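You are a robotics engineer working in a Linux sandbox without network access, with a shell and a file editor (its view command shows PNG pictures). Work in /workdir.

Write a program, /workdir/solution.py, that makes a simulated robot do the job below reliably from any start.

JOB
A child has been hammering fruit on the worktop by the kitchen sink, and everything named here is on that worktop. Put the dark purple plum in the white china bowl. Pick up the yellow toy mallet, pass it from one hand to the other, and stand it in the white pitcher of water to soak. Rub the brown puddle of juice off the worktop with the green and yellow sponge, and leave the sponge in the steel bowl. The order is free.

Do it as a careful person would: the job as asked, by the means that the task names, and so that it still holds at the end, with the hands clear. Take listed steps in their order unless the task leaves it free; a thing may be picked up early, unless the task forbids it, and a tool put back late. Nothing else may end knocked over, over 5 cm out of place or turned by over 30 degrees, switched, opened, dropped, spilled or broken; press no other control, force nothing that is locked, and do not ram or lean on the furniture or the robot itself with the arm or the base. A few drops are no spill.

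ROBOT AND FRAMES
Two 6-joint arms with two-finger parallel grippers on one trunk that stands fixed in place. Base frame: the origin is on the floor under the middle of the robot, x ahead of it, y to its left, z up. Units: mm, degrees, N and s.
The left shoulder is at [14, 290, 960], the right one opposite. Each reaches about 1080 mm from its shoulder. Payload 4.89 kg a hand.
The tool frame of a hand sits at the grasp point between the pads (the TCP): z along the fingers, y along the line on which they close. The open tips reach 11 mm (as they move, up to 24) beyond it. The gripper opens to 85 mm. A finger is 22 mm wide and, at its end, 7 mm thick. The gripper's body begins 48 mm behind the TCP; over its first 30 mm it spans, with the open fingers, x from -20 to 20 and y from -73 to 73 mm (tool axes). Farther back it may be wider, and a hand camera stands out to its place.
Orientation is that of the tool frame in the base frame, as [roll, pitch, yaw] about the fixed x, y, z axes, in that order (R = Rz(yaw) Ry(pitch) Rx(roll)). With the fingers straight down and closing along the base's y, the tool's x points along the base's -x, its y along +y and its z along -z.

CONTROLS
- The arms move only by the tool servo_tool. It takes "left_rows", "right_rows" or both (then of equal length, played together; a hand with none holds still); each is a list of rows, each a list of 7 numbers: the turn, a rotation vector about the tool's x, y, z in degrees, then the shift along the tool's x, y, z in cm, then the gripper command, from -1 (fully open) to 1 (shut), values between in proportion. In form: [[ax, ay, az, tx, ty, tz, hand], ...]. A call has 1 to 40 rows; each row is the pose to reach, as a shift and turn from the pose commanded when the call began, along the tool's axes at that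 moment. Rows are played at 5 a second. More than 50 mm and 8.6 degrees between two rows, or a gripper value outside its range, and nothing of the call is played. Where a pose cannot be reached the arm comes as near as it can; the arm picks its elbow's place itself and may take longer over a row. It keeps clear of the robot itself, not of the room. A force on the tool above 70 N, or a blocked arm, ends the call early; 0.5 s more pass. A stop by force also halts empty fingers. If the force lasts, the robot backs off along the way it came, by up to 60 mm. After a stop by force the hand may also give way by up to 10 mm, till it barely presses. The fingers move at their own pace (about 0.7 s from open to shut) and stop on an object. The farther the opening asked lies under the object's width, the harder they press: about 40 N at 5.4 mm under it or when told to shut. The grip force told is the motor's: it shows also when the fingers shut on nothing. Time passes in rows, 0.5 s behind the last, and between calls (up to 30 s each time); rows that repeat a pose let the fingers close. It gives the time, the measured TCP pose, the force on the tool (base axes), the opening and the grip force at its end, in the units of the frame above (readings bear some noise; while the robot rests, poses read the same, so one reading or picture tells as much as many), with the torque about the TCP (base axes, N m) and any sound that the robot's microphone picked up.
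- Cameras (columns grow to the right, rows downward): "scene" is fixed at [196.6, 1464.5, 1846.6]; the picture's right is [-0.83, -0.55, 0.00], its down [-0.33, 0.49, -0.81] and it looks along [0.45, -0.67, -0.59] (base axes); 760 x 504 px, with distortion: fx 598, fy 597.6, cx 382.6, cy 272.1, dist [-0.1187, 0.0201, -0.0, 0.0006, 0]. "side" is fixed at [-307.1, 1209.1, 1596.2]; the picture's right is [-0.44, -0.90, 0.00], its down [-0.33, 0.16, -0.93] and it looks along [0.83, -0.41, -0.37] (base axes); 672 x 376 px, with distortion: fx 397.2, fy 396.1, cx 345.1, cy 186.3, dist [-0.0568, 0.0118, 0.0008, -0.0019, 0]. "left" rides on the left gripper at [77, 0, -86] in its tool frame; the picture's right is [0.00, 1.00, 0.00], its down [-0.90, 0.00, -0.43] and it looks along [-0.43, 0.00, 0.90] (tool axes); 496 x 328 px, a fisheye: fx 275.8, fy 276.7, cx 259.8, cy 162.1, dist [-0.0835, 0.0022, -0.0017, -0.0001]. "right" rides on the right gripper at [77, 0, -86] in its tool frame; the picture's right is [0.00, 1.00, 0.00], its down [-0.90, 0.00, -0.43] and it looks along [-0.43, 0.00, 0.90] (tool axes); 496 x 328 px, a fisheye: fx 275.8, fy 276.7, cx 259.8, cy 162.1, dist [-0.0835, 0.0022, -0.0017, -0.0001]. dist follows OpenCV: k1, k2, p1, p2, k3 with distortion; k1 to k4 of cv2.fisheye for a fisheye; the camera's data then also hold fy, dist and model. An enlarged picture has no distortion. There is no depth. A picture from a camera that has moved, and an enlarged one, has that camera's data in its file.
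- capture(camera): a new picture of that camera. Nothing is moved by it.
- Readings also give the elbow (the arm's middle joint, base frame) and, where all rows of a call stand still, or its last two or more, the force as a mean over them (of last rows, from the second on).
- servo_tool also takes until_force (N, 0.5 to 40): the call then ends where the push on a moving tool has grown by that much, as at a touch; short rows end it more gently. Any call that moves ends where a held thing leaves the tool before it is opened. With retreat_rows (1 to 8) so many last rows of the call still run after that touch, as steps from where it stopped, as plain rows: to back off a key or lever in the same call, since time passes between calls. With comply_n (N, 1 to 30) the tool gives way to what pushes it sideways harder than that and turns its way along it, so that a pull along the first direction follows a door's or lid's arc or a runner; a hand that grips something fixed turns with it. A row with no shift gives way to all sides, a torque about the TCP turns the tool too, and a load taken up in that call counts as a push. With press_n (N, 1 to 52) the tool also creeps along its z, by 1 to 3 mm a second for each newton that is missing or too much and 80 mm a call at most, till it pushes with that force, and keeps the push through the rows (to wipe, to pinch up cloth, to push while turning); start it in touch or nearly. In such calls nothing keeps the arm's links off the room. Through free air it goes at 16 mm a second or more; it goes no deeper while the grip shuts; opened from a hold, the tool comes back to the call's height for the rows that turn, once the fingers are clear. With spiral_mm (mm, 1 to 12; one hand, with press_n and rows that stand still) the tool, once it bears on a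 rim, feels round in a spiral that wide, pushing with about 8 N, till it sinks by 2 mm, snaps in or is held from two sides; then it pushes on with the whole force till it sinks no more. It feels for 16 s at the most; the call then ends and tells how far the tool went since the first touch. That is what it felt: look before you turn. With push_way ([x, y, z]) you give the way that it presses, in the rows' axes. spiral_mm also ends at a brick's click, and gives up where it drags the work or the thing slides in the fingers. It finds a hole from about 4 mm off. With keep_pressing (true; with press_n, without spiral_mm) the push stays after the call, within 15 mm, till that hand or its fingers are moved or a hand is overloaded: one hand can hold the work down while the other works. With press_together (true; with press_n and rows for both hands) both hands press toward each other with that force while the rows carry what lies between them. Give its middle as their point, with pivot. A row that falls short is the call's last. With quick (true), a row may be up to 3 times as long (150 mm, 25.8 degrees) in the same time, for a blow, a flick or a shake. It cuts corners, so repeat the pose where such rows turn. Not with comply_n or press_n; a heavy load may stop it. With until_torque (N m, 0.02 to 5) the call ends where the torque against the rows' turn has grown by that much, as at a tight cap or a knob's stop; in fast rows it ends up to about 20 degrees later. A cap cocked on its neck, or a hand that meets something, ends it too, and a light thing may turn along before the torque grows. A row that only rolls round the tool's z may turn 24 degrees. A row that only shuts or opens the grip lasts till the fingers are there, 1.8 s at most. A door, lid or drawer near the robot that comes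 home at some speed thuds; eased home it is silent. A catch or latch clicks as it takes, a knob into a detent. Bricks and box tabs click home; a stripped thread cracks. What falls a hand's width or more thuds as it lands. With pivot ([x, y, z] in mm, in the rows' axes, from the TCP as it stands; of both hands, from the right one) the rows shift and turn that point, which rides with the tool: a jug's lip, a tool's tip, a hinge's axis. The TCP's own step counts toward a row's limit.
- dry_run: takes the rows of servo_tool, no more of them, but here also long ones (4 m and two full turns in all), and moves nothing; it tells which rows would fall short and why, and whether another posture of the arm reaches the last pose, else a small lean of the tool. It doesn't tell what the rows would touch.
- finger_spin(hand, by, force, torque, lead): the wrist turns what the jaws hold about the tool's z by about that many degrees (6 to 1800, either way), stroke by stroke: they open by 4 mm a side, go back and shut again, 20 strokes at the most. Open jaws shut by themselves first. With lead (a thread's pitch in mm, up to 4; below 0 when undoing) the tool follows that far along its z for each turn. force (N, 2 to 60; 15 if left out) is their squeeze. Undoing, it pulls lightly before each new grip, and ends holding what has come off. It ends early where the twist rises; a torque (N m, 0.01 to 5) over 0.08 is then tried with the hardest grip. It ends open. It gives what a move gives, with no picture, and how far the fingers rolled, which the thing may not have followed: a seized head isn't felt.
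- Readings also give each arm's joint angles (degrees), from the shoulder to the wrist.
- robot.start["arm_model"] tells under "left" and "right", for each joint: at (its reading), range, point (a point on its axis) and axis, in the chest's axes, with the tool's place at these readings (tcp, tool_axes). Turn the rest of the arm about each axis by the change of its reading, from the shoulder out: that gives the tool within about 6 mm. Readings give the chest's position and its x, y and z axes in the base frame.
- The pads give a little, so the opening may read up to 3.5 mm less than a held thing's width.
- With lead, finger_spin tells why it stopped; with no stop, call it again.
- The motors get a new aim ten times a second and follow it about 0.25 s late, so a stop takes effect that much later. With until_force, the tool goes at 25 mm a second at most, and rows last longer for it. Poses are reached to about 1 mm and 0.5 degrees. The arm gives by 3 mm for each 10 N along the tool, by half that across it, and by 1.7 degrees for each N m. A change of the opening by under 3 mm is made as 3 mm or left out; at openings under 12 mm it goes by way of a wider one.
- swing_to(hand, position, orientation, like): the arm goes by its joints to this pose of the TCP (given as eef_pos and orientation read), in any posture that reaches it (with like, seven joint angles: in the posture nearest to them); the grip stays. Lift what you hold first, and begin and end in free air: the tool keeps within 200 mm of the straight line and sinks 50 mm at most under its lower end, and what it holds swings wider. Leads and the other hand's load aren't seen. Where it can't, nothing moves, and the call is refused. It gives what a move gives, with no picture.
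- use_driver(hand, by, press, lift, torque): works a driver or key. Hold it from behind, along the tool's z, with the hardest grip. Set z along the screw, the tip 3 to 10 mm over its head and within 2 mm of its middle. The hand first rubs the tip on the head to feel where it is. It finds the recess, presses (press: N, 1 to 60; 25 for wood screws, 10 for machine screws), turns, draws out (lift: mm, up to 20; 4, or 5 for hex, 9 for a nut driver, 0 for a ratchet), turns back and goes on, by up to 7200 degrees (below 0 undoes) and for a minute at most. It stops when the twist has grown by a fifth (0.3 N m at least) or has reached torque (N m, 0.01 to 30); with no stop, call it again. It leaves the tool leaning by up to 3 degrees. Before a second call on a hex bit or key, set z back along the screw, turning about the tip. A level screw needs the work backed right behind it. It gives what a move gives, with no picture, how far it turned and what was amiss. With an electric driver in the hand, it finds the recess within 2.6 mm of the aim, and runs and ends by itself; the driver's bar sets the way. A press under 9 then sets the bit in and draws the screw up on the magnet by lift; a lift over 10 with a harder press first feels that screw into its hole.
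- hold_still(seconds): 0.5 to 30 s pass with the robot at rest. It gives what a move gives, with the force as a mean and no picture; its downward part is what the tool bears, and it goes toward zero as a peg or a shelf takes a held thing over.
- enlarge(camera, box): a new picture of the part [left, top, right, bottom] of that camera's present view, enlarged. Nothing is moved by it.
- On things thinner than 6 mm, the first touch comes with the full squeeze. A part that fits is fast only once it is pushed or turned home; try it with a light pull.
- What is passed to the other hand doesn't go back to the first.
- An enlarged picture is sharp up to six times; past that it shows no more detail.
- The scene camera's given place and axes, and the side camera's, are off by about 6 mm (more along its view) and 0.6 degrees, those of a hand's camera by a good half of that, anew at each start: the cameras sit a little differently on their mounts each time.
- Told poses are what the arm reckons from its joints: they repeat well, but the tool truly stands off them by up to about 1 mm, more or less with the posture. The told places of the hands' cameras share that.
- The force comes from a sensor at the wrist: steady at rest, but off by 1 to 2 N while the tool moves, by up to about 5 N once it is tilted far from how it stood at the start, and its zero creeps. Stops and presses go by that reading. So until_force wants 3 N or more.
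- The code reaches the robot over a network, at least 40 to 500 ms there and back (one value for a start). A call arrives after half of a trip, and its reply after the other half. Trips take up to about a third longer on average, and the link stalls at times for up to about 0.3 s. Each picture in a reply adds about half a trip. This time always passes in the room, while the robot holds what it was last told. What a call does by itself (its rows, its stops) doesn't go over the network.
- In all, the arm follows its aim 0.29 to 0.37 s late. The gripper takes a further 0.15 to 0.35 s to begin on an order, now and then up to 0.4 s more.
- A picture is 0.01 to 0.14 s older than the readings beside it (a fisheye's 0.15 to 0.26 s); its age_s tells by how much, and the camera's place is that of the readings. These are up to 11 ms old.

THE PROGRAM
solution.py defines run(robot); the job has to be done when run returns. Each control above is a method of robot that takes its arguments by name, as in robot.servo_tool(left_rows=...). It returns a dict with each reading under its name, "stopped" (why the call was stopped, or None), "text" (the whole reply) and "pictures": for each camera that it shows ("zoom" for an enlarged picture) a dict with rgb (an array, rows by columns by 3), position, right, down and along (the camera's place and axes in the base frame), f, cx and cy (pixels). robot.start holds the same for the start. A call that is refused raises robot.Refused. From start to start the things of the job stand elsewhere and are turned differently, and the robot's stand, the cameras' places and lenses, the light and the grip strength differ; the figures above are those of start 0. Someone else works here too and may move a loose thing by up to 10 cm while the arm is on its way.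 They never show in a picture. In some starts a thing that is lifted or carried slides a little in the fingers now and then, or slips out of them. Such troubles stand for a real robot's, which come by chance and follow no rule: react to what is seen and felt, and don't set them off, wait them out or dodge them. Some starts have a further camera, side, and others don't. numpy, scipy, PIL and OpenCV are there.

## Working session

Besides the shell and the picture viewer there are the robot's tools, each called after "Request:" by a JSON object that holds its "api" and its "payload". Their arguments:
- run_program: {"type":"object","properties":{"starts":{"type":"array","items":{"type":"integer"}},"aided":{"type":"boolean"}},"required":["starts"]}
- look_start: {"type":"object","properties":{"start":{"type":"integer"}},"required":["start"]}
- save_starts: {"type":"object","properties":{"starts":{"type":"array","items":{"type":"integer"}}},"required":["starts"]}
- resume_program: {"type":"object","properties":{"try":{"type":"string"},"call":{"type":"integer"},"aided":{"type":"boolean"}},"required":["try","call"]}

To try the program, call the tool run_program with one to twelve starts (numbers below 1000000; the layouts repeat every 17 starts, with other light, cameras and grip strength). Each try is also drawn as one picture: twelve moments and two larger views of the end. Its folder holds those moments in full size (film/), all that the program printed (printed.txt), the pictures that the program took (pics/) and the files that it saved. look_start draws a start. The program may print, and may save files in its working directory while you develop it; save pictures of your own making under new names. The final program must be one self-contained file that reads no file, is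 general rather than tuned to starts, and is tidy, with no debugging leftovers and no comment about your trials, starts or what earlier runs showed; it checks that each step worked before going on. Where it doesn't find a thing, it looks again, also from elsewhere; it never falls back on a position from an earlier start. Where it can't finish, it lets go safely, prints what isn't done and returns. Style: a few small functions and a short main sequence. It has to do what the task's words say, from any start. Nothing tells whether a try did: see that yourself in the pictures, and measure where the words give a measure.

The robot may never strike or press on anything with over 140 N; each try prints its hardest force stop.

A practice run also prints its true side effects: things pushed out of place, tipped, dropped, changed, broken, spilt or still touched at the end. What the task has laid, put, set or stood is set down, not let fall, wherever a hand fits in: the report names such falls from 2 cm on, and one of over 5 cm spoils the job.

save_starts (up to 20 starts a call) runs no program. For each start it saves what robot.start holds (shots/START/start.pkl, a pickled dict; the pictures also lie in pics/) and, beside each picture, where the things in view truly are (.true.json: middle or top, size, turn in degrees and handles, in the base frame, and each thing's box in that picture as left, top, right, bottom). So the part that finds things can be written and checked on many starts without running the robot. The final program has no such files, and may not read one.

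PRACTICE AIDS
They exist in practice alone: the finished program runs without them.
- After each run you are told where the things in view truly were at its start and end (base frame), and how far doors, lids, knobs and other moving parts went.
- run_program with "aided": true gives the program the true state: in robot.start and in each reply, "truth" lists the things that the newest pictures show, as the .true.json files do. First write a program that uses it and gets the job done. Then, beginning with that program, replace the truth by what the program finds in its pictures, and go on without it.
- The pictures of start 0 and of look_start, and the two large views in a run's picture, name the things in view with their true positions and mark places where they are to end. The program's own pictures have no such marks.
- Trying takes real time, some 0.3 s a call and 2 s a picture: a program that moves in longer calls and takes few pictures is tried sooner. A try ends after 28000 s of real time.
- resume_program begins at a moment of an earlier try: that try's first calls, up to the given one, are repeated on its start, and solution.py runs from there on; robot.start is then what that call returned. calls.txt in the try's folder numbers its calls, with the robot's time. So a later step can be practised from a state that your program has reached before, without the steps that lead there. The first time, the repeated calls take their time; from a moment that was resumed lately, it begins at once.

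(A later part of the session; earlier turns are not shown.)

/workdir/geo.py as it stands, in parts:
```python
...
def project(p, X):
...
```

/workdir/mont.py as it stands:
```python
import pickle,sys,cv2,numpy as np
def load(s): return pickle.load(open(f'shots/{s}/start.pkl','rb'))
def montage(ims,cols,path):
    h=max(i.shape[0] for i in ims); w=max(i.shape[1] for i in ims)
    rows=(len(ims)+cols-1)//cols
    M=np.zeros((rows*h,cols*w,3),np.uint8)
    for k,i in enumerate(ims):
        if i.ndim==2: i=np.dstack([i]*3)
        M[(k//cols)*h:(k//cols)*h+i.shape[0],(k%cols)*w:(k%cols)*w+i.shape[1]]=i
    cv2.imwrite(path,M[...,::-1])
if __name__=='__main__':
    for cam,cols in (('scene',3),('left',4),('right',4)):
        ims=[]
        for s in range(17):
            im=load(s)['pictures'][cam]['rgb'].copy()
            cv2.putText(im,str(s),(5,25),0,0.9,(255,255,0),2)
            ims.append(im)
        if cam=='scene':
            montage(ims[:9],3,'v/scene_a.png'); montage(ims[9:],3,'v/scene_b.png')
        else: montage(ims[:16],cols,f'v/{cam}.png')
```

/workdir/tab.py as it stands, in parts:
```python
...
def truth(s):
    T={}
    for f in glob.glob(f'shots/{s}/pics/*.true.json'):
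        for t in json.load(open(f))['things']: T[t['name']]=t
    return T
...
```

View /workdir/v/a.png

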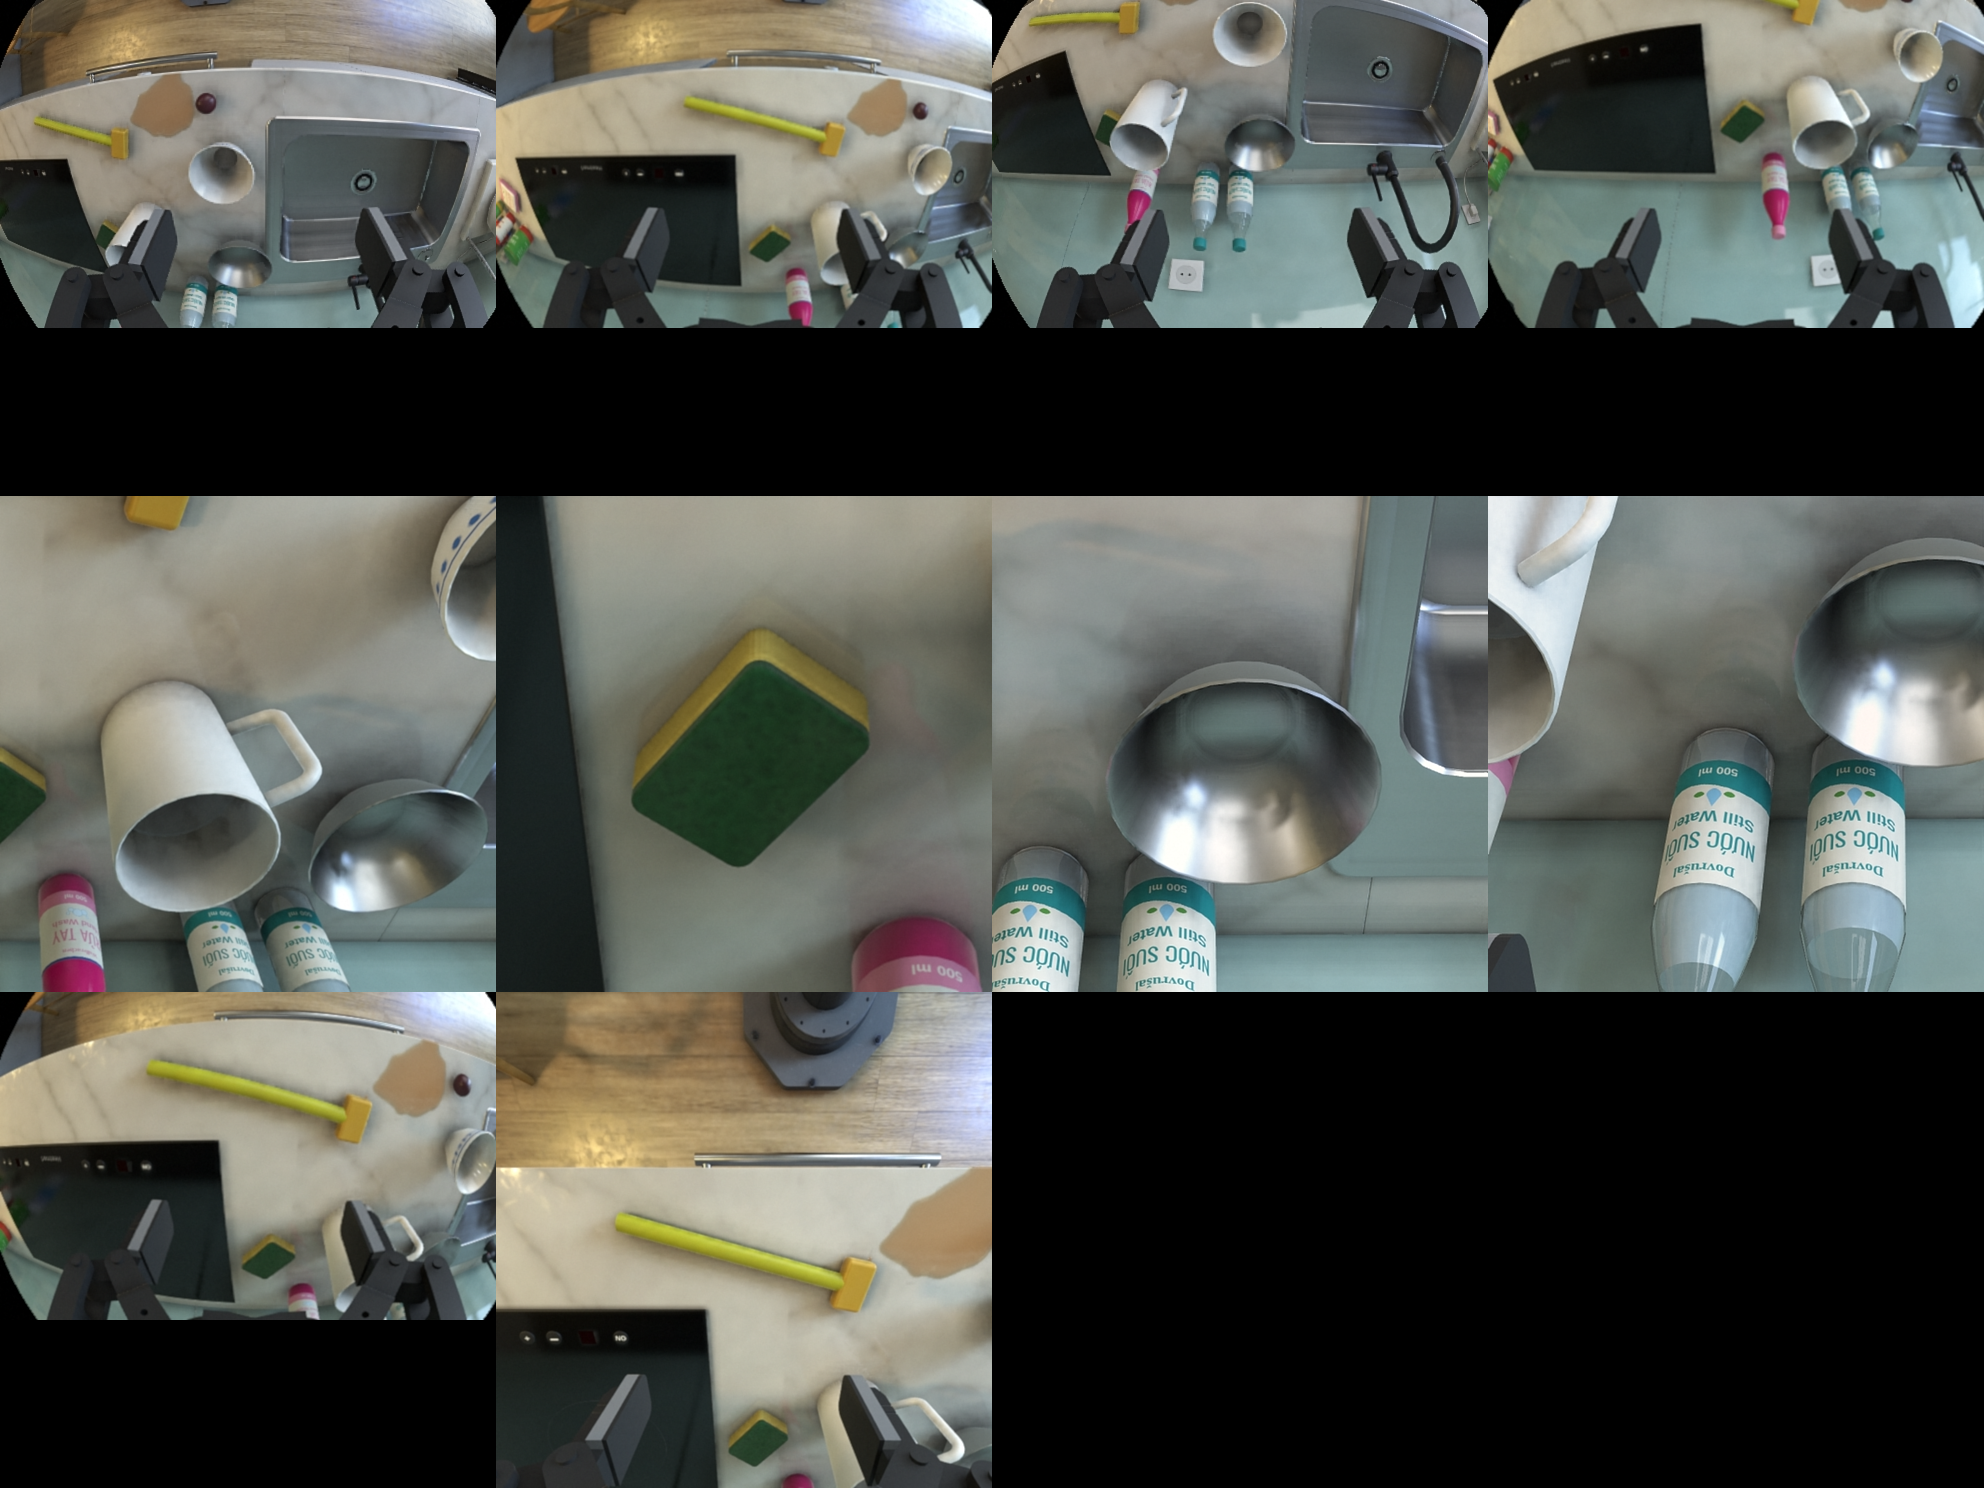

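```bash
cd /workdir
cat > motion0.py <<'EOF'
import numpy as np, pickle, time, cv2
from scipy.spatial.transform import Rotation as Rot
DOWN=Rot.from_matrix(np.diag([-1.,1,-1]))
BASE={'left':np.array([60.,420]),'right':np.array([60.,-420])}
def attitude(turn):
    yaw,lx,ly=turn
    return Rot.from_rotvec([ly,-lx,0],degrees=True)*Rot.from_euler('z',yaw,degrees=True)*DOWN
def heading(v): return np.degrees(np.arctan2(v[1],v[0]))
def unit(a): return np.array([np.cos(np.radians(a)),np.sin(np.radians(a)),0])
def wrap(a,about=0): return (a-about+180)%360-180+about
class Hand:
    def __init__(s,robot,side): s.robot,s.side,s.opening=robot,side,85.; s.read(robot.start)
    def read(s,r):
        s.r=r; s.pos=np.array(r[s.side+'_eef_pos']); s.rot=Rot.from_euler('xyz',r[s.side+'_orientation'],degrees=True)
        s.gap=r[s.side+'_finger_gap']; s.force=np.array(r[s.side+'_ft_force']); q=s.q=r[s.side+'_joint angles']
        z=s.rot.apply([0,0,1]); lean=z[:2]/max(np.hypot(*z[:2]),1e-9)*np.degrees(np.arccos(np.clip(-z[2],-1,1)))
        yaw=heading((s.rot*attitude([0,*lean]).inv()).as_matrix()[:,0]) if False else heading((Rot.from_rotvec([-lean[1],lean[0],0],degrees=True)*s.rot*DOWN.inv()).apply([1,0,0]))
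        s.turn=np.array([wrap(yaw,(q[0]-q[6])*(1 if s.side=='right' else -1)),*lean])
        return r
    def play(s,poses,**kw):
        rows=[[*(s.rot.inv()*attitude(t)).as_rotvec(degrees=True),*s.rot.inv().apply(p-s.pos)/10,1-s.opening/42.5] for p,t in poses]
        return s.read(s.robot.servo_tool(**{s.side+'_rows':rows},**kw))
    def go(s,pos,turn=None,step=40,**kw):
        pos=np.array(pos,float); turn=s.turn if turn is None else np.array(turn,float)
        n=int(max(np.linalg.norm(pos-s.pos)/step,np.linalg.norm(turn-s.turn)/7))+1
        path=[(s.pos+(pos-s.pos)*k/n,s.turn+(turn-s.turn)*k/n) for k in range(1,n+1)]
        for i in range(0,n,40):
            r=s.play(path[i:i+40],**kw)
            if r['stopped']: break
        print(f"{r['time']:.1f} {s.side} go",pos.round(),turn.round(),'->',s.pos,s.turn.round(1),'F',s.force,'gap',s.gap,'q',s.q,r['stopped'] or '')
        return r
    def grip(s,opening):
        s.opening=opening; r=s.play([(s.pos,s.turn)]*3)
        print(f"{r['time']:.1f} {s.side} grip",opening,'gap',s.gap,'gf',r[s.side+'_gripper_force'],'F',s.force,r['stopped'] or ''); return r
    def shot(s): 
        s.read(s.robot.capture(camera=s.side)); return s.r['pictures'][s.side]
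def lean_for(side,p):
    d=np.array(p[:2])-BASE[side]; r=np.linalg.norm(d)
    for t in range(0,46):
        a=np.radians(t); up=p[2]-960+242*np.cos(a)-100*np.sin(a)
        if np.hypot(np.sqrt(r*r-134**2)-100*np.cos(a)-242*np.sin(a),up)<805: break
    return d/r*t
EOF
cat motion0.py > solution.py; cat >> solution.py <<'EOF'
def run(robot):
    L,R=Hand(robot,'left'),Hand(robot,'right')
    T={t['name']:t for t in robot.start['truth']}
    out={}
    def snap(h,tag):
        p=h.shot(); T.update({t['name']:t for t in h.r['truth']}); out[tag]=(p,dict(T))
    C=lambda n: np.array(T[n]['centre'])
    L.go([500,170,1310],[0,5,0]); R.go([500,-170,1310],[0,5,0])
    snap(L,'Lover'); snap(R,'Rover')
    R.go([450,-330,1300],[0,0,0])
    L.go([*C('plum')[:2],1040],[0,0,0]); snap(L,'plum_hi')
    L.go([*C('sugar bowl')[:2],1040],[0,0,0]); snap(L,'bowl')
    L.go([450,330,1300],[0,0,0])
    R.go([540,-60,1200],[20,5,0]); snap(R,'watch')
    p=[*C('sponge')[:2],1030]; ln=lean_for('right',p); R.go(p-np.array([*ln*3,0]),[0,*ln]); snap(R,'sponge')
    hd=T['toy mallet']['yaw']+90; g=C('toy mallet')+55*unit(hd); az=heading(g[:2]-BASE['right'])-11
    R.go([*g[:2],1040],[np.clip(wrap(hd-180,az),az-170,az+170),0,0]); snap(R,'mallet')
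    pickle.dump(out,open('out.pkl','wb'))
EOF
```

```text
(no output)
```

Request:
{"api": "run_program", "payload": {"starts": [0,2,3,4,5,6,7,8], "aided": true}}

```text
start 0: the program crashed; ended at 4 s after 3 calls; force stops 0; side effects: none; picture: runs/004_start0/film.png
truly, at the start (base frame, mm): plum middle [555.0, 375.0, 840.0], turned -40.0 degrees; sugar bowl middle [665.0, 170.0, 863.0], turned 96.0 degrees; toy mallet middle [585.0, -138.0, 832.0], turned -117.0 degrees; white pitcher middle [855.0, -20.0, 905.0], turned 107.0 degrees; appliance stand middle [820.0, 1135.0, 1087.0], turned -90.0 degrees; sponge middle [808.0, -215.0, 836.0]; steel bowl middle [941.0, 200.0, 856.0], turned 89.0 degrees
truly, at the end (base frame, mm): plum middle [555.0, 375.0, 840.0], turned -40.0 degrees; sugar bowl middle [665.0, 170.0, 863.0], turned 96.0 degrees; toy mallet middle [585.0, -138.0, 832.0], turned -117.0 degrees; white pitcher middle [855.0, -20.0, 905.0], turned 107.0 degrees; appliance stand middle [820.0, 1135.0, 1087.0], turned -90.0 degrees; sponge middle [808.0, -215.0, 836.0]; steel bowl middle [941.0, 200.0, 856.0], turned 89.0 degrees
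1.6 left go [ 500.  170. 1310.] [0. 5. 0.] -> [ 500.3  170.1 1310.1] [-0.   4.8  0. ] F [ 0.   0.3 -0.4] gap 85.0 q [14.9, 1.6, 0.0, 64.6, 70.8, 91.3, 14.8] 
3.4 right go [ 500. -170. 1310.] [0. 5. 0.] -> [ 500.4 -169.9 1309.6] [ 0.1  5.  -0.1] F [-0.2  0.2  0.5] gap 85.0 q [14.9, 1.5, 0.0, 64.8, 71.1, 91.4, 14.8] 
Traceback (most recent call last):
  File "solution.py", line 51, in run
    snap(L,'Lover'); snap(R,'Rover')
    ~~~~^^^^^^^^^^^
  File "solution.py", line 48, in snap
    p=h.shot(); T.update({t['name']:t for t in h.r['truth']}); out[tag]=(p,dict(T))
  File "solution.py", line 36, in shot
    s.read(s.robot.capture(camera=s.side)); return s.r['pictures'][s.side]
    ~~~~~~^^^^^^^^^^^^^^^^^^^^^^^^^^^^^^^^
  File "solution.py", line 14, in read
    s.r=r; s.pos=np.array(r[s.side+'_eef_pos']); s.rot=Rot.from_euler('xyz',r[s.side+'_orientation'],degrees=True)
                          ~^^^^^^^^^^^^^^^^^^^
KeyError: 'left_eef_pos'

start 2: the program crashed; ended at 3 s after 3 calls; force stops 0; side effects: none; picture: runs/004_start2/film.png
truly, at the start (base frame, mm): plum middle [537.0, 299.0, 840.0], turned -157.0 degrees; sugar bowl middle [681.0, 192.0, 863.0], turned 0.0 degrees; toy mallet middle [644.0, -266.0, 832.0], turned 5.0 degrees; white pitcher middle [828.0, -22.0, 905.0], turned 0.0 degrees; appliance stand middle [820.0, 1135.0, 1087.0], turned -90.0 degrees; sponge middle [943.0, -193.0, 836.0]; steel bowl middle [890.0, 180.0, 856.0], turned -90.0 degrees
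truly, at the end (base frame, mm): plum middle [537.0, 299.0, 840.0], turned -157.0 degrees; sugar bowl middle [681.0, 192.0, 863.0], turned 0.0 degrees; toy mallet middle [644.0, -266.0, 832.0], turned 5.0 degrees; white pitcher middle [828.0, -22.0, 905.0], turned 0.0 degrees; appliance stand middle [820.0, 1135.0, 1087.0], turned -90.0 degrees; sponge middle [943.0, -193.0, 836.0]; steel bowl middle [890.0, 180.0, 856.0], turned -90.0 degrees
1.5 left go [ 500.  170. 1310.] [0. 5. 0.] -> [ 500.   169.3 1309.9] [-0.   5.2 -0.1] F [-0.1 -0.1  0.1] gap 85.1 q [14.9, 1.3, 0.0, 65.0, 71.3, 91.3, 14.9] 
3.1 right go [ 500. -170. 1310.] [0. 5. 0.] -> [ 500.2 -169.8 1309.6] [-0.1  4.9 -0. ] F [-0.4 -0.8 -0.5] gap 85.1 q [14.9, 1.5, 0.0, 64.7, 70.9, 91.2, 14.9] 
Traceback (most recent call last):
  File "solution.py", line 51, in run
    snap(L,'Lover'); snap(R,'Rover')
    ~~~~^^^^^^^^^^^
  File "solution.py", line 48, in snap
    p=h.shot(); T.update({t['name']:t for t in h.r['truth']}); out[tag]=(p,dict(T))
  File "solution.py", line 36, in shot
    s.read(s.robot.capture(camera=s.side)); return s.r['pictures'][s.side]
    ~~~~~~^^^^^^^^^^^^^^^^^^^^^^^^^^^^^^^^
  File "solution.py", line 14, in read
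    s.r=r; s.pos=np.array(r[s.side+'_eef_pos']); s.rot=Rot.from_euler('xyz',r[s.side+'_orientation'],degrees=True)
                          ~^^^^^^^^^^^^^^^^^^^
KeyError: 'left_eef_pos'

start 3: the program crashed; ended at 4 s after 3 calls; force stops 0; side effects: none; picture: runs/004_start3/film.png
truly, at the start (base frame, mm): plum middle [518.0, 167.0, 840.0], turned -139.0 degrees; sugar bowl middle [698.0, 11.0, 863.0], turned 101.0 degrees; toy mallet middle [609.0, -220.0, 832.0], turned -62.0 degrees; white pitcher middle [891.0, -55.0, 905.0], turned -15.0 degrees; appliance stand middle [820.0, 1085.0, 1087.0], turned -90.0 degrees; sponge middle [931.0, -235.0, 836.0]; steel bowl middle [923.0, 133.0, 856.0], turned 16.0 degrees
truly, at the end (base frame, mm): plum middle [518.0, 167.0, 840.0], turned -139.0 degrees; sugar bowl middle [698.0, 11.0, 863.0], turned 101.0 degrees; toy mallet middle [609.0, -220.0, 832.0], turned -62.0 degrees; white pitcher middle [891.0, -55.0, 905.0], turned -15.0 degrees; appliance stand middle [820.0, 1085.0, 1087.0], turned -90.0 degrees; sponge middle [931.0, -235.0, 836.0]; steel bowl middle [923.0, 133.0, 856.0], turned 16.0 degrees
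1.7 left go [ 500.  170. 1310.] [0. 5. 0.] -> [ 500.2  170.6 1310. ] [-0.1  4.8 -0.1] F [ 0.4  0.1 -0.5] gap 85.2 q [14.7, 1.5, 0.0, 64.7, 70.9, 91.1, 14.6] 
3.0 right go [ 500. -170. 1310.] [0. 5. 0.] -> [ 500.  -170.  1309.8] [0.  5.  0.2] F [ 0.4 -0.3  0. ] gap 85.2 q [14.8, 1.4, 0.0, 65.0, 71.2, 91.0, 14.7] 
Traceback (most recent call last):
  File "solution.py", line 51, in run
    snap(L,'Lover'); snap(R,'Rover')
    ~~~~^^^^^^^^^^^
  File "solution.py", line 48, in snap
    p=h.shot(); T.update({t['name']:t for t in h.r['truth']}); out[tag]=(p,dict(T))
  File "solution.py", line 36, in shot
    s.read(s.robot.capture(camera=s.side)); return s.r['pictures'][s.side]
    ~~~~~~^^^^^^^^^^^^^^^^^^^^^^^^^^^^^^^^
  File "solution.py", line 14, in read
    s.r=r; s.pos=np.array(r[s.side+'_eef_pos']); s.rot=Rot.from_euler('xyz',r[s.side+'_orientation'],degrees=True)
                          ~^^^^^^^^^^^^^^^^^^^
KeyError: 'left_eef_pos'

start 4: the program crashed; ended at 3 s after 3 calls; force stops 0; side effects: none; picture: runs/004_start4/film.png
truly, at the start (base frame, mm): plum middle [678.0, 18.0, 840.0], turned 4.0 degrees; sugar bowl middle [680.0, 150.0, 863.0], turned -102.0 degrees; toy mallet middle [594.0, -89.0, 832.0], turned -88.0 degrees; white pitcher middle [857.0, -27.0, 905.0], turned 62.0 degrees; appliance stand middle [820.0, 1135.0, 1087.0], turned -90.0 degrees; sponge middle [906.0, -190.0, 836.0]; steel bowl middle [849.0, 195.0, 856.0], turned -177.0 degrees
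truly, at the end (base frame, mm): plum middle [678.0, 18.0, 840.0], turned 4.0 degrees; sugar bowl middle [680.0, 150.0, 863.0], turned -102.0 degrees; toy mallet middle [594.0, -89.0, 832.0], turned -88.0 degrees; white pitcher middle [857.0, -27.0, 905.0], turned 62.0 degrees; appliance stand middle [820.0, 1135.0, 1087.0], turned -90.0 degrees; sponge middle [906.0, -190.0, 836.0]; steel bowl middle [849.0, 195.0, 856.0], turned -177.0 degrees
1.4 left go [ 500.  170. 1310.] [0. 5. 0.] -> [ 500.1  170.2 1309.9] [0.  4.8 0.1] F [0.  0.5 0. ] gap 85.3 q [14.9, 1.6, 0.0, 64.6, 70.8, 91.3, 14.8] 
2.7 right go [ 500. -170. 1310.] [0. 5. 0.] -> [ 500.3 -169.8 1310.2] [-0.1  4.8  0.1] F [ 0.  -0.4  0.4] gap 85.3 q [14.8, 1.6, 0.0, 64.5, 70.8, 91.1, 14.8] 
Traceback (most recent call last):
  File "solution.py", line 51, in run
    snap(L,'Lover'); snap(R,'Rover')
    ~~~~^^^^^^^^^^^
  File "solution.py", line 48, in snap
    p=h.shot(); T.update({t['name']:t for t in h.r['truth']}); out[tag]=(p,dict(T))
  File "solution.py", line 36, in shot
    s.read(s.robot.capture(camera=s.side)); return s.r['pictures'][s.side]
    ~~~~~~^^^^^^^^^^^^^^^^^^^^^^^^^^^^^^^^
  File "solution.py", line 14, in read
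    s.r=r; s.pos=np.array(r[s.side+'_eef_pos']); s.rot=Rot.from_euler('xyz',r[s.side+'_orientation'],degrees=True)
                          ~^^^^^^^^^^^^^^^^^^^
KeyError: 'left_eef_pos'

start 5: the program crashed; ended at 3 s after 3 calls; force stops 0; side effects: none; picture: runs/004_start5/film.png
truly, at the start (base frame, mm): plum middle [598.0, 283.0, 840.0], turned 108.0 degrees; sugar bowl middle [691.0, 143.0, 863.0], turned 65.0 degrees; toy mallet middle [646.0, -297.0, 832.0], turned 22.0 degrees; white pitcher middle [906.0, -78.0, 905.0], turned -121.0 degrees; appliance stand middle [870.0, 1085.0, 1087.0], turned -90.0 degrees; sponge middle [945.0, -243.0, 836.0]; steel bowl middle [981.0, 144.0, 856.0], turned 77.0 degrees
truly, at the end (base frame, mm): plum middle [598.0, 283.0, 840.0], turned 108.0 degrees; sugar bowl middle [691.0, 143.0, 863.0], turned 65.0 degrees; toy mallet middle [646.0, -297.0, 832.0], turned 22.0 degrees; white pitcher middle [906.0, -78.0, 905.0], turned -121.0 degrees; appliance stand middle [870.0, 1085.0, 1087.0], turned -90.0 degrees; sponge middle [945.0, -243.0, 836.0]; steel bowl middle [981.0, 144.0, 856.0], turned 77.0 degrees
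1.4 left go [ 500.  170. 1310.] [0. 5. 0.] -> [ 500.4  170.  1310.3] [-0.   4.8 -0.2] F [ 0.   1.2 -0.6] gap 85.1 q [14.8, 1.5, 0.0, 64.6, 70.9, 91.1, 14.7] 
2.8 right go [ 500. -170. 1310.] [0. 5. 0.] -> [ 500.3 -169.6 1310.6] [-0.1  5.2  0.1] F [ 0.4 -0.4 -0.3] gap 85.1 q [14.9, 1.4, 0.0, 64.8, 71.2, 91.3, 15.0] 
Traceback (most recent call last):
  File "solution.py", line 51, in run
    snap(L,'Lover'); snap(R,'Rover')
    ~~~~^^^^^^^^^^^
  File "solution.py", line 48, in snap
    p=h.shot(); T.update({t['name']:t for t in h.r['truth']}); out[tag]=(p,dict(T))
  File "solution.py", line 36, in shot
    s.read(s.robot.capture(camera=s.side)); return s.r['pictures'][s.side]
    ~~~~~~^^^^^^^^^^^^^^^^^^^^^^^^^^^^^^^^
  File "solution.py", line 14, in read
    s.r=r; s.pos=np.array(r[s.side+'_eef_pos']); s.rot=Rot.from_euler('xyz',r[s.side+'_orientation'],degrees=True)
                          ~^^^^^^^^^^^^^^^^^^^
KeyError: 'left_eef_pos'

start 6: the program crashed; ended at 3 s after 3 calls; force stops 0; side effects: none; picture: runs/004_start6/film.png
truly, at the start (base frame, mm): plum middle [647.0, -10.0, 840.0], turned 112.0 degrees; sugar bowl middle [682.0, 123.0, 863.0], turned -95.0 degrees; toy mallet middle [585.0, -219.0, 832.0], turned 78.0 degrees; white pitcher middle [931.0, -75.0, 905.0], turned 88.0 degrees; appliance stand middle [820.0, 1085.0, 1087.0], turned -90.0 degrees; sponge middle [914.0, -213.0, 836.0]; steel bowl middle [890.0, 130.0, 856.0], turned -90.0 degrees
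truly, at the end (base frame, mm): plum middle [647.0, -10.0, 840.0], turned 112.0 degrees; sugar bowl middle [682.0, 123.0, 863.0], turned -95.0 degrees; toy mallet middle [585.0, -219.0, 832.0], turned 78.0 degrees; white pitcher middle [931.0, -75.0, 905.0], turned 88.0 degrees; appliance stand middle [820.0, 1085.0, 1087.0], turned -90.0 degrees; sponge middle [914.0, -213.0, 836.0]; steel bowl middle [890.0, 130.0, 856.0], turned -90.0 degrees
1.4 left go [ 500.  170. 1310.] [0. 5. 0.] -> [ 499.7  170.1 1309.2] [-0.1  4.8  0.1] F [-0.4 -0.1  0.4] gap 85.3 q [14.9, 1.5, 0.0, 64.8, 70.9, 91.4, 14.8] 
2.8 right go [ 500. -170. 1310.] [0. 5. 0.] -> [ 500.2 -169.6 1309.3] [-0.   4.7 -0.2] F [ 0.  -0.2 -0.1] gap 85.3 q [15.0, 1.7, 0.0, 64.5, 70.7, 91.4, 15.0] 
Traceback (most recent call last):
  File "solution.py", line 51, in run
    snap(L,'Lover'); snap(R,'Rover')
    ~~~~^^^^^^^^^^^
  File "solution.py", line 48, in snap
    p=h.shot(); T.update({t['name']:t for t in h.r['truth']}); out[tag]=(p,dict(T))
  File "solution.py", line 36, in shot
    s.read(s.robot.capture(camera=s.side)); return s.r['pictures'][s.side]
    ~~~~~~^^^^^^^^^^^^^^^^^^^^^^^^^^^^^^^^
  File "solution.py", line 14, in read
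    s.r=r; s.pos=np.array(r[s.side+'_eef_pos']); s.rot=Rot.from_euler('xyz',r[s.side+'_orientation'],degrees=True)
                          ~^^^^^^^^^^^^^^^^^^^
KeyError: 'left_eef_pos'

start 7: the program crashed; ended at 4 s after 3 calls; force stops 0; side effects: none; picture: runs/004_start7/film.png
truly, at the start (base frame, mm): plum middle [518.0, 482.0, 840.0], turned -35.0 degrees; sugar bowl middle [649.0, 244.0, 863.0], turned 159.0 degrees; toy mallet middle [596.0, -102.0, 832.0], turned -98.0 degrees; white pitcher middle [842.0, 9.0, 905.0], turned -25.0 degrees; appliance stand middle [820.0, 1185.0, 1087.0], turned -90.0 degrees; sponge middle [914.0, -162.0, 836.0]; steel bowl middle [890.0, 230.0, 856.0], turned -90.0 degrees
truly, at the end (base frame, mm): plum middle [518.0, 482.0, 840.0], turned -35.0 degrees; sugar bowl middle [649.0, 244.0, 863.0], turned 159.0 degrees; toy mallet middle [596.0, -102.0, 832.0], turned -98.0 degrees; white pitcher middle [842.0, 9.0, 905.0], turned -25.0 degrees; appliance stand middle [820.0, 1185.0, 1087.0], turned -90.0 degrees; sponge middle [914.0, -162.0, 836.0]; steel bowl middle [890.0, 230.0, 856.0], turned -90.0 degrees
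1.8 left go [ 500.  170. 1310.] [0. 5. 0.] -> [ 500.3  169.8 1310.2] [-0.   5.1  0. ] F [ 0.5 -0.4  0. ] gap 85.2 q [14.9, 1.4, 0.0, 64.8, 71.2, 91.3, 14.8] 
3.5 right go [ 500. -170. 1310.] [0. 5. 0.] -> [ 500.5 -170.1 1310.1] [0.1 4.7 0.1] F [-0.7  0.6 -0.3] gap 85.2 q [14.8, 1.6, 0.0, 64.6, 70.8, 91.2, 14.7] 
Traceback (most recent call last):
  File "solution.py", line 51, in run
    snap(L,'Lover'); snap(R,'Rover')
    ~~~~^^^^^^^^^^^
  File "solution.py", line 48, in snap
    p=h.shot(); T.update({t['name']:t for t in h.r['truth']}); out[tag]=(p,dict(T))
  File "solution.py", line 36, in shot
    s.read(s.robot.capture(camera=s.side)); return s.r['pictures'][s.side]
    ~~~~~~^^^^^^^^^^^^^^^^^^^^^^^^^^^^^^^^
  File "solution.py", line 14, in read
    s.r=r; s.pos=np.array(r[s.side+'_eef_pos']); s.rot=Rot.from_euler('xyz',r[s.side+'_orientation'],degrees=True)
                          ~^^^^^^^^^^^^^^^^^^^
KeyError: 'left_eef_pos'

start 8: the program crashed; ended at 4 s after 3 calls; force stops 0; side effects: none; picture: runs/004_start8/film.png
truly, at the start (base frame, mm): plum middle [506.0, 281.0, 840.0], turned 154.0 degrees; sugar bowl middle [675.0, 187.0, 863.0], turned 96.0 degrees; toy mallet middle [557.0, -228.0, 832.0], turned -29.0 degrees; white pitcher middle [734.0, -25.0, 905.0], turned 162.0 degrees; appliance stand middle [820.0, 1135.0, 1087.0], turned -90.0 degrees; sponge middle [845.0, -179.0, 836.0]; steel bowl middle [867.0, 195.0, 856.0], turned 175.0 degrees
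truly, at the end (base frame, mm): plum middle [506.0, 281.0, 840.0], turned 154.0 degrees; sugar bowl middle [675.0, 187.0, 863.0], turned 96.0 degrees; toy mallet middle [557.0, -228.0, 832.0], turned -29.0 degrees; white pitcher middle [734.0, -25.0, 905.0], turned 162.0 degrees; appliance stand middle [820.0, 1135.0, 1087.0], turned -90.0 degrees; sponge middle [845.0, -179.0, 836.0]; steel bowl middle [867.0, 195.0, 856.0], turned 175.0 degrees
1.4 left go [ 500.  170. 1310.] [0. 5. 0.] -> [ 499.5  169.4 1310. ] [0.  5.  0.2] F [0.8 0.5 0.1] gap 85.3 q [15.0, 1.5, 0.0, 64.8, 71.0, 91.5, 14.9] 
3.2 right go [ 500. -170. 1310.] [0. 5. 0.] -> [ 500.5 -169.9 1309.1] [0.1 4.8 0. ] F [-0.6 -0.3  0.4] gap 85.3 q [14.9, 1.5, 0.0, 64.8, 71.0, 91.2, 14.7] 
Traceback (most recent call last):
  File "solution.py", line 51, in run
    snap(L,'Lover'); snap(R,'Rover')
    ~~~~^^^^^^^^^^^
  File "solution.py", line 48, in snap
    p=h.shot(); T.update({t['name']:t for t in h.r['truth']}); out[tag]=(p,dict(T))
  File "solution.py", line 36, in shot
    s.read(s.robot.capture(camera=s.side)); return s.r['pictures'][s.side]
    ~~~~~~^^^^^^^^^^^^^^^^^^^^^^^^^^^^^^^^
  File "solution.py", line 14, in read
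    s.r=r; s.pos=np.array(r[s.side+'_eef_pos']); s.rot=Rot.from_euler('xyz',r[s.side+'_orientation'],degrees=True)
                          ~^^^^^^^^^^^^^^^^^^^
KeyError: 'left_eef_pos'
```

```bash
cd /workdir
for f in motion0.py solution.py; do
sed -i "s/s.read(s.robot.capture(camera=s.side)); return/s.r=s.robot.capture(camera=s.side); return/; s/        print(f/        log(f/; s/^DOWN=/def log(*a): print(*a,file=open('log.txt','a'))\nDOWN=/" $f; done; grep -n "log" solution.py | cut -c1-80
```

```text
3:def log(*a): print(*a,file=open('log.txt','a'))
31:        log(f"{r['time']:.1f} {s.side} go",pos.round(),turn.round(),'->',s.po
35:        log(f"{r['time']:.1f} {s.side} grip",opening,'gap',s.gap,'gf',r[s.sid
```

Request:
{"api": "run_program", "payload": {"starts": [2], "aided": true}}

```text
start 2: the program ran to its end; ended at 23 s after 16 calls; force stops 0; side effects: none; picture: runs/005_start2/film.png
truly, at the start (base frame, mm): plum middle [537.0, 299.0, 840.0], turned -157.0 degrees; sugar bowl middle [681.0, 192.0, 863.0], turned 0.0 degrees; toy mallet middle [644.0, -266.0, 832.0], turned 5.0 degrees; white pitcher middle [828.0, -22.0, 905.0], turned 0.0 degrees; appliance stand middle [820.0, 1135.0, 1087.0], turned -90.0 degrees; sponge middle [943.0, -193.0, 836.0]; steel bowl middle [890.0, 180.0, 856.0], turned -90.0 degrees
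truly, at the end (base frame, mm): plum middle [537.0, 299.0, 840.0], turned -157.0 degrees; sugar bowl middle [681.0, 192.0, 863.0], turned 0.0 degrees; toy mallet middle [644.0, -266.0, 832.0], turned 5.0 degrees; white pitcher middle [828.0, -22.0, 905.0], turned 0.0 degrees; appliance stand middle [820.0, 1135.0, 1087.0], turned -90.0 degrees; sponge middle [943.0, -193.0, 836.0]; steel bowl middle [890.0, 180.0, 856.0], turned -90.0 degrees; hob left ring key middle [710.0, -400.0, 825.0], slid to -0.0 (shut 0.0, open 2.0); hob left minus key middle [710.0, -500.0, 825.0], slid to -0.0 (shut 0.0, open 2.0); hob left plus key middle [710.0, -540.0, 825.0], slid to -0.0 (shut 0.0, open 2.0); dishwasher program dial middle [498.0, -45.0, 697.0], turned to 0.0 degrees (shut 0.0, open 240.0); hand wash bottle middle [1050.0, -110.0, 940.0], turned -103.0 degrees
truly, parts that move: hob left ring key slides from 0 (shut) to 2 (open) mm: -0 at the start, -0 to -0 on the way, -0 at the end; hob left minus key slides from 0 (shut) to 2 (open) mm: -0 at the start, -0 to -0 on the way, -0 at the end; hob left plus key slides from 0 (shut) to 2 (open) mm: -0 at the start, -0 to -0 on the way, -0 at the end; dishwasher program dial turns from 0 (shut) to 240 (open) degrees: 0 at the start, 0 to 0 on the way, 0 at the end
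```

```bash
cd /workdir; cat runs/005_start2/log.txt; python3 -c "
from mont import *
out=pickle.load(open('runs/005_start2/out.pkl','rb'))
print(list(out)); print({k:v for k,v in out['mallet'][1].items() if 'bottle' in k or 'wat' in k})
montage([p[0]['rgb'] for p in out.values()],3,'v/a.png')
"
```

```text
1.5 left go [ 500.  170. 1310.] [0. 5. 0.] -> [ 500.   169.3 1309.9] [-0.   5.2 -0.1] F [-0.1 -0.1  0.1] gap 85.1 q [14.9, 1.3, 0.0, 65.0, 71.3, 91.3, 14.9] 
3.1 right go [ 500. -170. 1310.] [0. 5. 0.] -> [ 500.2 -169.8 1309.6] [-0.1  4.9 -0. ] F [-0.4 -0.8 -0.5] gap 85.1 q [14.9, 1.5, 0.0, 64.7, 70.9, 91.2, 14.9] 
5.5 right go [ 450. -330. 1300.] [0. 0. 0.] -> [ 449.7 -330.3 1300.5] [0.1 0.1 0.3] F [-0.4  0.1 -0.2] gap 85.1 q [-6.8, -10.8, 0.0, 75.9, 65.2, 89.7, -6.9] 
7.9 left go [ 537.  299. 1040.] [0. 0. 0.] -> [ 535.5  300.3 1040. ] [-0.1 -0.3 -0.1] F [ 0.5 -0.6  0.4] gap 85.1 q [-1.8, -0.7, 0.0, 105.9, 104.9, 89.9, -1.9] 
10.2 left go [ 681.  192. 1040.] [0. 0. 0.] -> [ 681.9  191.9 1039.9] [-0.1 -0.1  0.5] F [-0.3  0.2  0.3] gap 85.1 q [8.6, 22.7, 0.0, 77.6, 100.1, 90.4, 8.5] 
13.4 left go [ 450.  330. 1300.] [0. 0. 0.] -> [ 448.4  330.5 1298.5] [-0.   0.2 -0.2] F [ 0.1 -0.2 -0.1] gap 85.1 q [-6.8, -11.2, 0.0, 76.5, 65.6, 89.8, -6.8] 
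15.9 right go [ 540.  -60. 1200.] [20.  5.  0.] -> [ 540.3  -60.1 1198.3] [19.9  5.  -0.4] F [ 0.  -0.3 -0.2] gap 85.1 q [24.9, 11.0, 0.0, 71.0, 86.4, 92.4, 4.9] 
19.2 right go [ 905. -203. 1030.] [ 0. 13.  3.] -> [ 905.6 -202.3 1028.9] [ 0.1 12.3  3.3] F [-0.7 -1.   0.5] gap 85.1 q [5.0, 48.7, 0.0, 40.9, 102.2, 87.9, 5.2] 
22.9 right go [ 639. -211. 1040.] [-85.   0.   0.] -> [ 638.4 -211.5 1038.8] [-85.    0.4  -0.1] F [-0.1  0.  -0.4] gap 85.1 q [7.3, 15.9, 0.0, 87.1, 103.4, 90.2, 92.3] 
['Lover', 'Rover', 'plum_hi', 'bowl', 'watch', 'sponge', 'mallet']
{'still water bottle': {'name': 'still water bottle', 'centre': [1075.0, 150.0, 945.0], 'size': [64.0, 64.0, 250.0], 'yaw': -90.0, 'tilt': 0, 'foot_top_z': [820.0, 1070.0]}, 'hand wash bottle': {'name': 'hand wash bottle', 'centre': [1050.0, -110.0, 940.0], 'size': [64.0, 64.0, 240.0], 'yaw': -103.0, 'tilt': 0, 'foot_top_z': [820.0, 1060.0]}}
```

View /workdir/v/a.png

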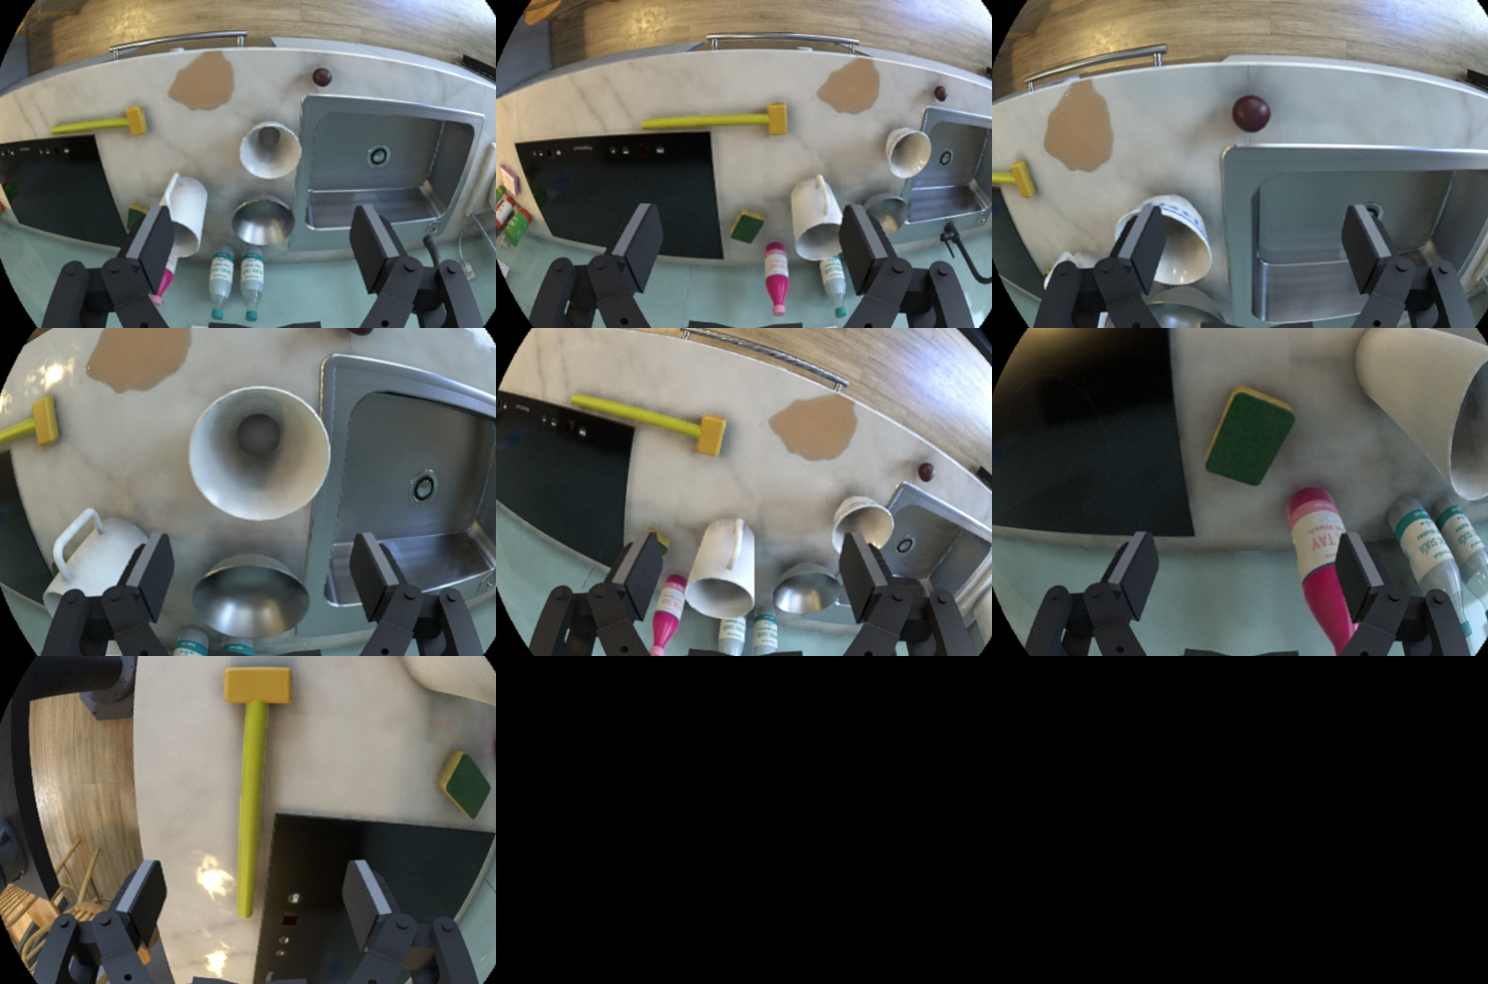

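```bash
cd /workdir
cat > col.py <<'EOF'
from geo import *; from mont import *; from tab import truth
import os
def at(p,X):
    u=project(p,X).round().astype(int)
    if not(2<u[0]<494 and 2<u[1]<200): return None
    return p['rgb'][u[1]-1:u[1]+2,u[0]-1:u[0]+2].reshape(-1,3).mean(0)
def hsv(c): return cv2.cvtColor(np.float32(c)[None,None],cv2.COLOR_RGB2HSV)[0,0]
for s in sorted(map(int,os.listdir('shots'))):
    d=load(s);T=truth(s)
    off=np.array([*T['appliance stand']['centre'][:2],0])-[820,1135,0]
    line=f'{s:6d}'
    for cam in('left','right'):
        p=d['pictures'][cam]
        G=np.array([[x,y,820] for x in range(490,640,10) for y in range(-400,250,10)])+off
        u=project(p,G).round().astype(int); u=u[(u[:,1]<200)&(u[:,0]>0)&(u[:,0]<495)]
        w=np.median(p['rgb'][u[:,1],u[:,0]],0)
        a=np.radians(T['toy mallet']['yaw']+90); m=np.array(T['toy mallet']['centre']); h=np.array([np.cos(a),np.sin(a),0])
        pts={'plum':T['plum']['centre'],'pud':np.array([550,30,820])+off} if cam=='left' else {'hdl':m-60*h,'head':m+145*h+[0,0,12],'pud':np.array([550,30,820])+off}
        line+=f' |w {w.astype(int)}'
        for n,X in pts.items():
            c=at(p,X)
            if c is not None: H=hsv(c/w); line+=f' {n} {H[0]:3.0f} {H[1]:.2f} {H[2]:.2f}'
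    print(line)
EOF
python3 col.py
```

```text
     0 |w [144 140 129] plum 331 0.40 0.38 pud  28 0.30 0.90 |w [170 175 171] hdl  55 0.62 0.87 pud  29 0.29 0.92
     1 |w [164 157 139] plum 333 0.36 0.45 pud  27 0.32 0.93 |w [174 171 151] hdl  52 0.37 0.72 head  44 0.65 0.98 pud  28 0.31 0.93
     2 |w [152 150 140] plum 327 0.36 0.34 pud  29 0.34 0.87 |w [176 173 166] hdl  57 0.60 0.65 head  43 0.67 0.96 pud  29 0.34 0.88
     3 |w [137 136 124] plum 331 0.36 0.40 pud  24 0.31 0.92 |w [159 158 147] hdl  43 0.24 0.81 pud  29 0.31 0.91
     4 |w [133 136 128] plum 303 0.22 0.47 pud  28 0.29 0.84 |w [149 152 143] hdl  54 0.62 0.76 pud  28 0.32 0.91
     5 |w [116 114 106] plum 317 0.32 0.41 pud  27 0.31 0.91 |w [167 172 162] hdl  68 0.18 0.72 head  43 0.64 0.99 pud  28 0.30 0.92
     6 |w [121 131 134] plum 316 0.33 0.42 pud  28 0.30 0.89 |w [144 146 140] hdl  83 0.25 0.95 head  44 0.65 0.97 pud  28 0.28 0.85
     7 |w [156 154 144] plum 345 0.34 0.39 pud  26 0.32 0.88 |w [149 146 137] hdl  57 0.72 0.86 pud  30 0.33 0.89
     8 |w [91 90 83] plum 339 0.39 0.35 pud  25 0.30 0.92 |w [143 138 128] hdl  56 0.52 0.76 pud  26 0.27 0.89
     9 |w [135 139 141] plum 328 0.31 0.30 pud  29 0.36 0.88 |w [130 137 141] hdl  55 0.74 0.55 head  42 0.69 0.94 pud  28 0.36 0.90
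    10 |w [138 140 127] plum 325 0.38 0.39 pud  26 0.32 0.91 |w [152 158 147] hdl  31 0.05 0.76 head  42 0.64 0.98 pud  29 0.32 0.91
    11 |w [134 136 125] plum 328 0.37 0.36 pud  26 0.29 0.91 |w [136 135 122] hdl  56 0.49 0.79 head  42 0.67 0.99 pud  28 0.32 0.93
    12 |w [148 145 129] plum 323 0.28 0.45 pud  27 0.30 0.94 |w [148 144 129] hdl  58 0.58 0.78 pud  27 0.30 0.94
    13 |w [149 149 134] plum 347 0.30 0.42 pud  27 0.34 0.90 |w [171 171 153] hdl  56 0.56 0.88 pud  26 0.34 0.89
    14 |w [120 117 103] plum 334 0.40 0.38 pud  23 0.28 0.89 |w [146 142 130] hdl  53 0.57 0.81 head  42 0.70 0.99 pud  27 0.31 0.90
    15 |w [138 136 120] plum 323 0.39 0.35 pud  25 0.33 0.92 |w [149 140 121] hdl  38 0.29 0.70 head  42 0.66 1.00 pud  26 0.33 0.89
    16 |w [167 166 150] plum 345 0.36 0.43 pud  27 0.25 0.88 |w [159 154 134] hdl  60 0.10 0.86 head  44 0.63 1.01 pud  28 0.31 0.95
    17 |w [141 142 131] plum 327 0.36 0.39 pud  28 0.31 0.88 |w [140 145 140] hdl  46 0.24 0.75 pud  29 0.31 0.88
    18 |w [138 134 117] plum 325 0.36 0.44 pud  25 0.32 0.94 |w [138 134 118] hdl  38 0.18 0.83 head  43 0.67 1.01 pud  27 0.34 0.95
    19 |w [128 125 121] plum 337 0.38 0.39 pud  30 0.34 0.86 |w [135 132 127] pud  28 0.36 0.91
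    37 |w [120 121 109] plum 349 0.33 0.46 pud  25 0.30 0.90 |w [122 119 107] hdl  49 0.36 0.81 pud  25 0.29 0.89
    55 |w [149 150 134] plum 346 0.34 0.36 pud  28 0.32 0.87 |w [155 155 142] hdl  57 0.77 0.86 pud  28 0.34 0.92
   107 |w [143 141 126] plum 313 0.23 0.53 pud  28 0.31 0.90 |w [153 157 151] head  43 0.67 0.94 pud  29 0.31 0.89
  1000 |w [120 117 106] plum 330 0.37 0.43 pud  26 0.32 0.91 |w [159 155 141] hdl  33 0.20 0.89 pud  25 0.28 0.91
  5003 |w [133 129 121] plum 304 0.29 0.43 pud  27 0.31 0.91 |w [139 137 132] hdl  68 0.02 0.79 head  42 0.64 0.98 pud  27 0.31 0.93
 77777 |w [146 145 138] plum 334 0.37 0.37 pud  29 0.32 0.86 |w [136 146 149] hdl  62 0.70 0.93 head  43 0.68 0.93 pud  28 0.31 0.85
123456 |w [131 131 124] plum 334 0.35 0.41 pud  31 0.32 0.88 |w [132 135 130] hdl  60 0.65 0.64 head  43 0.69 0.93 pud  29 0.33 0.89
```

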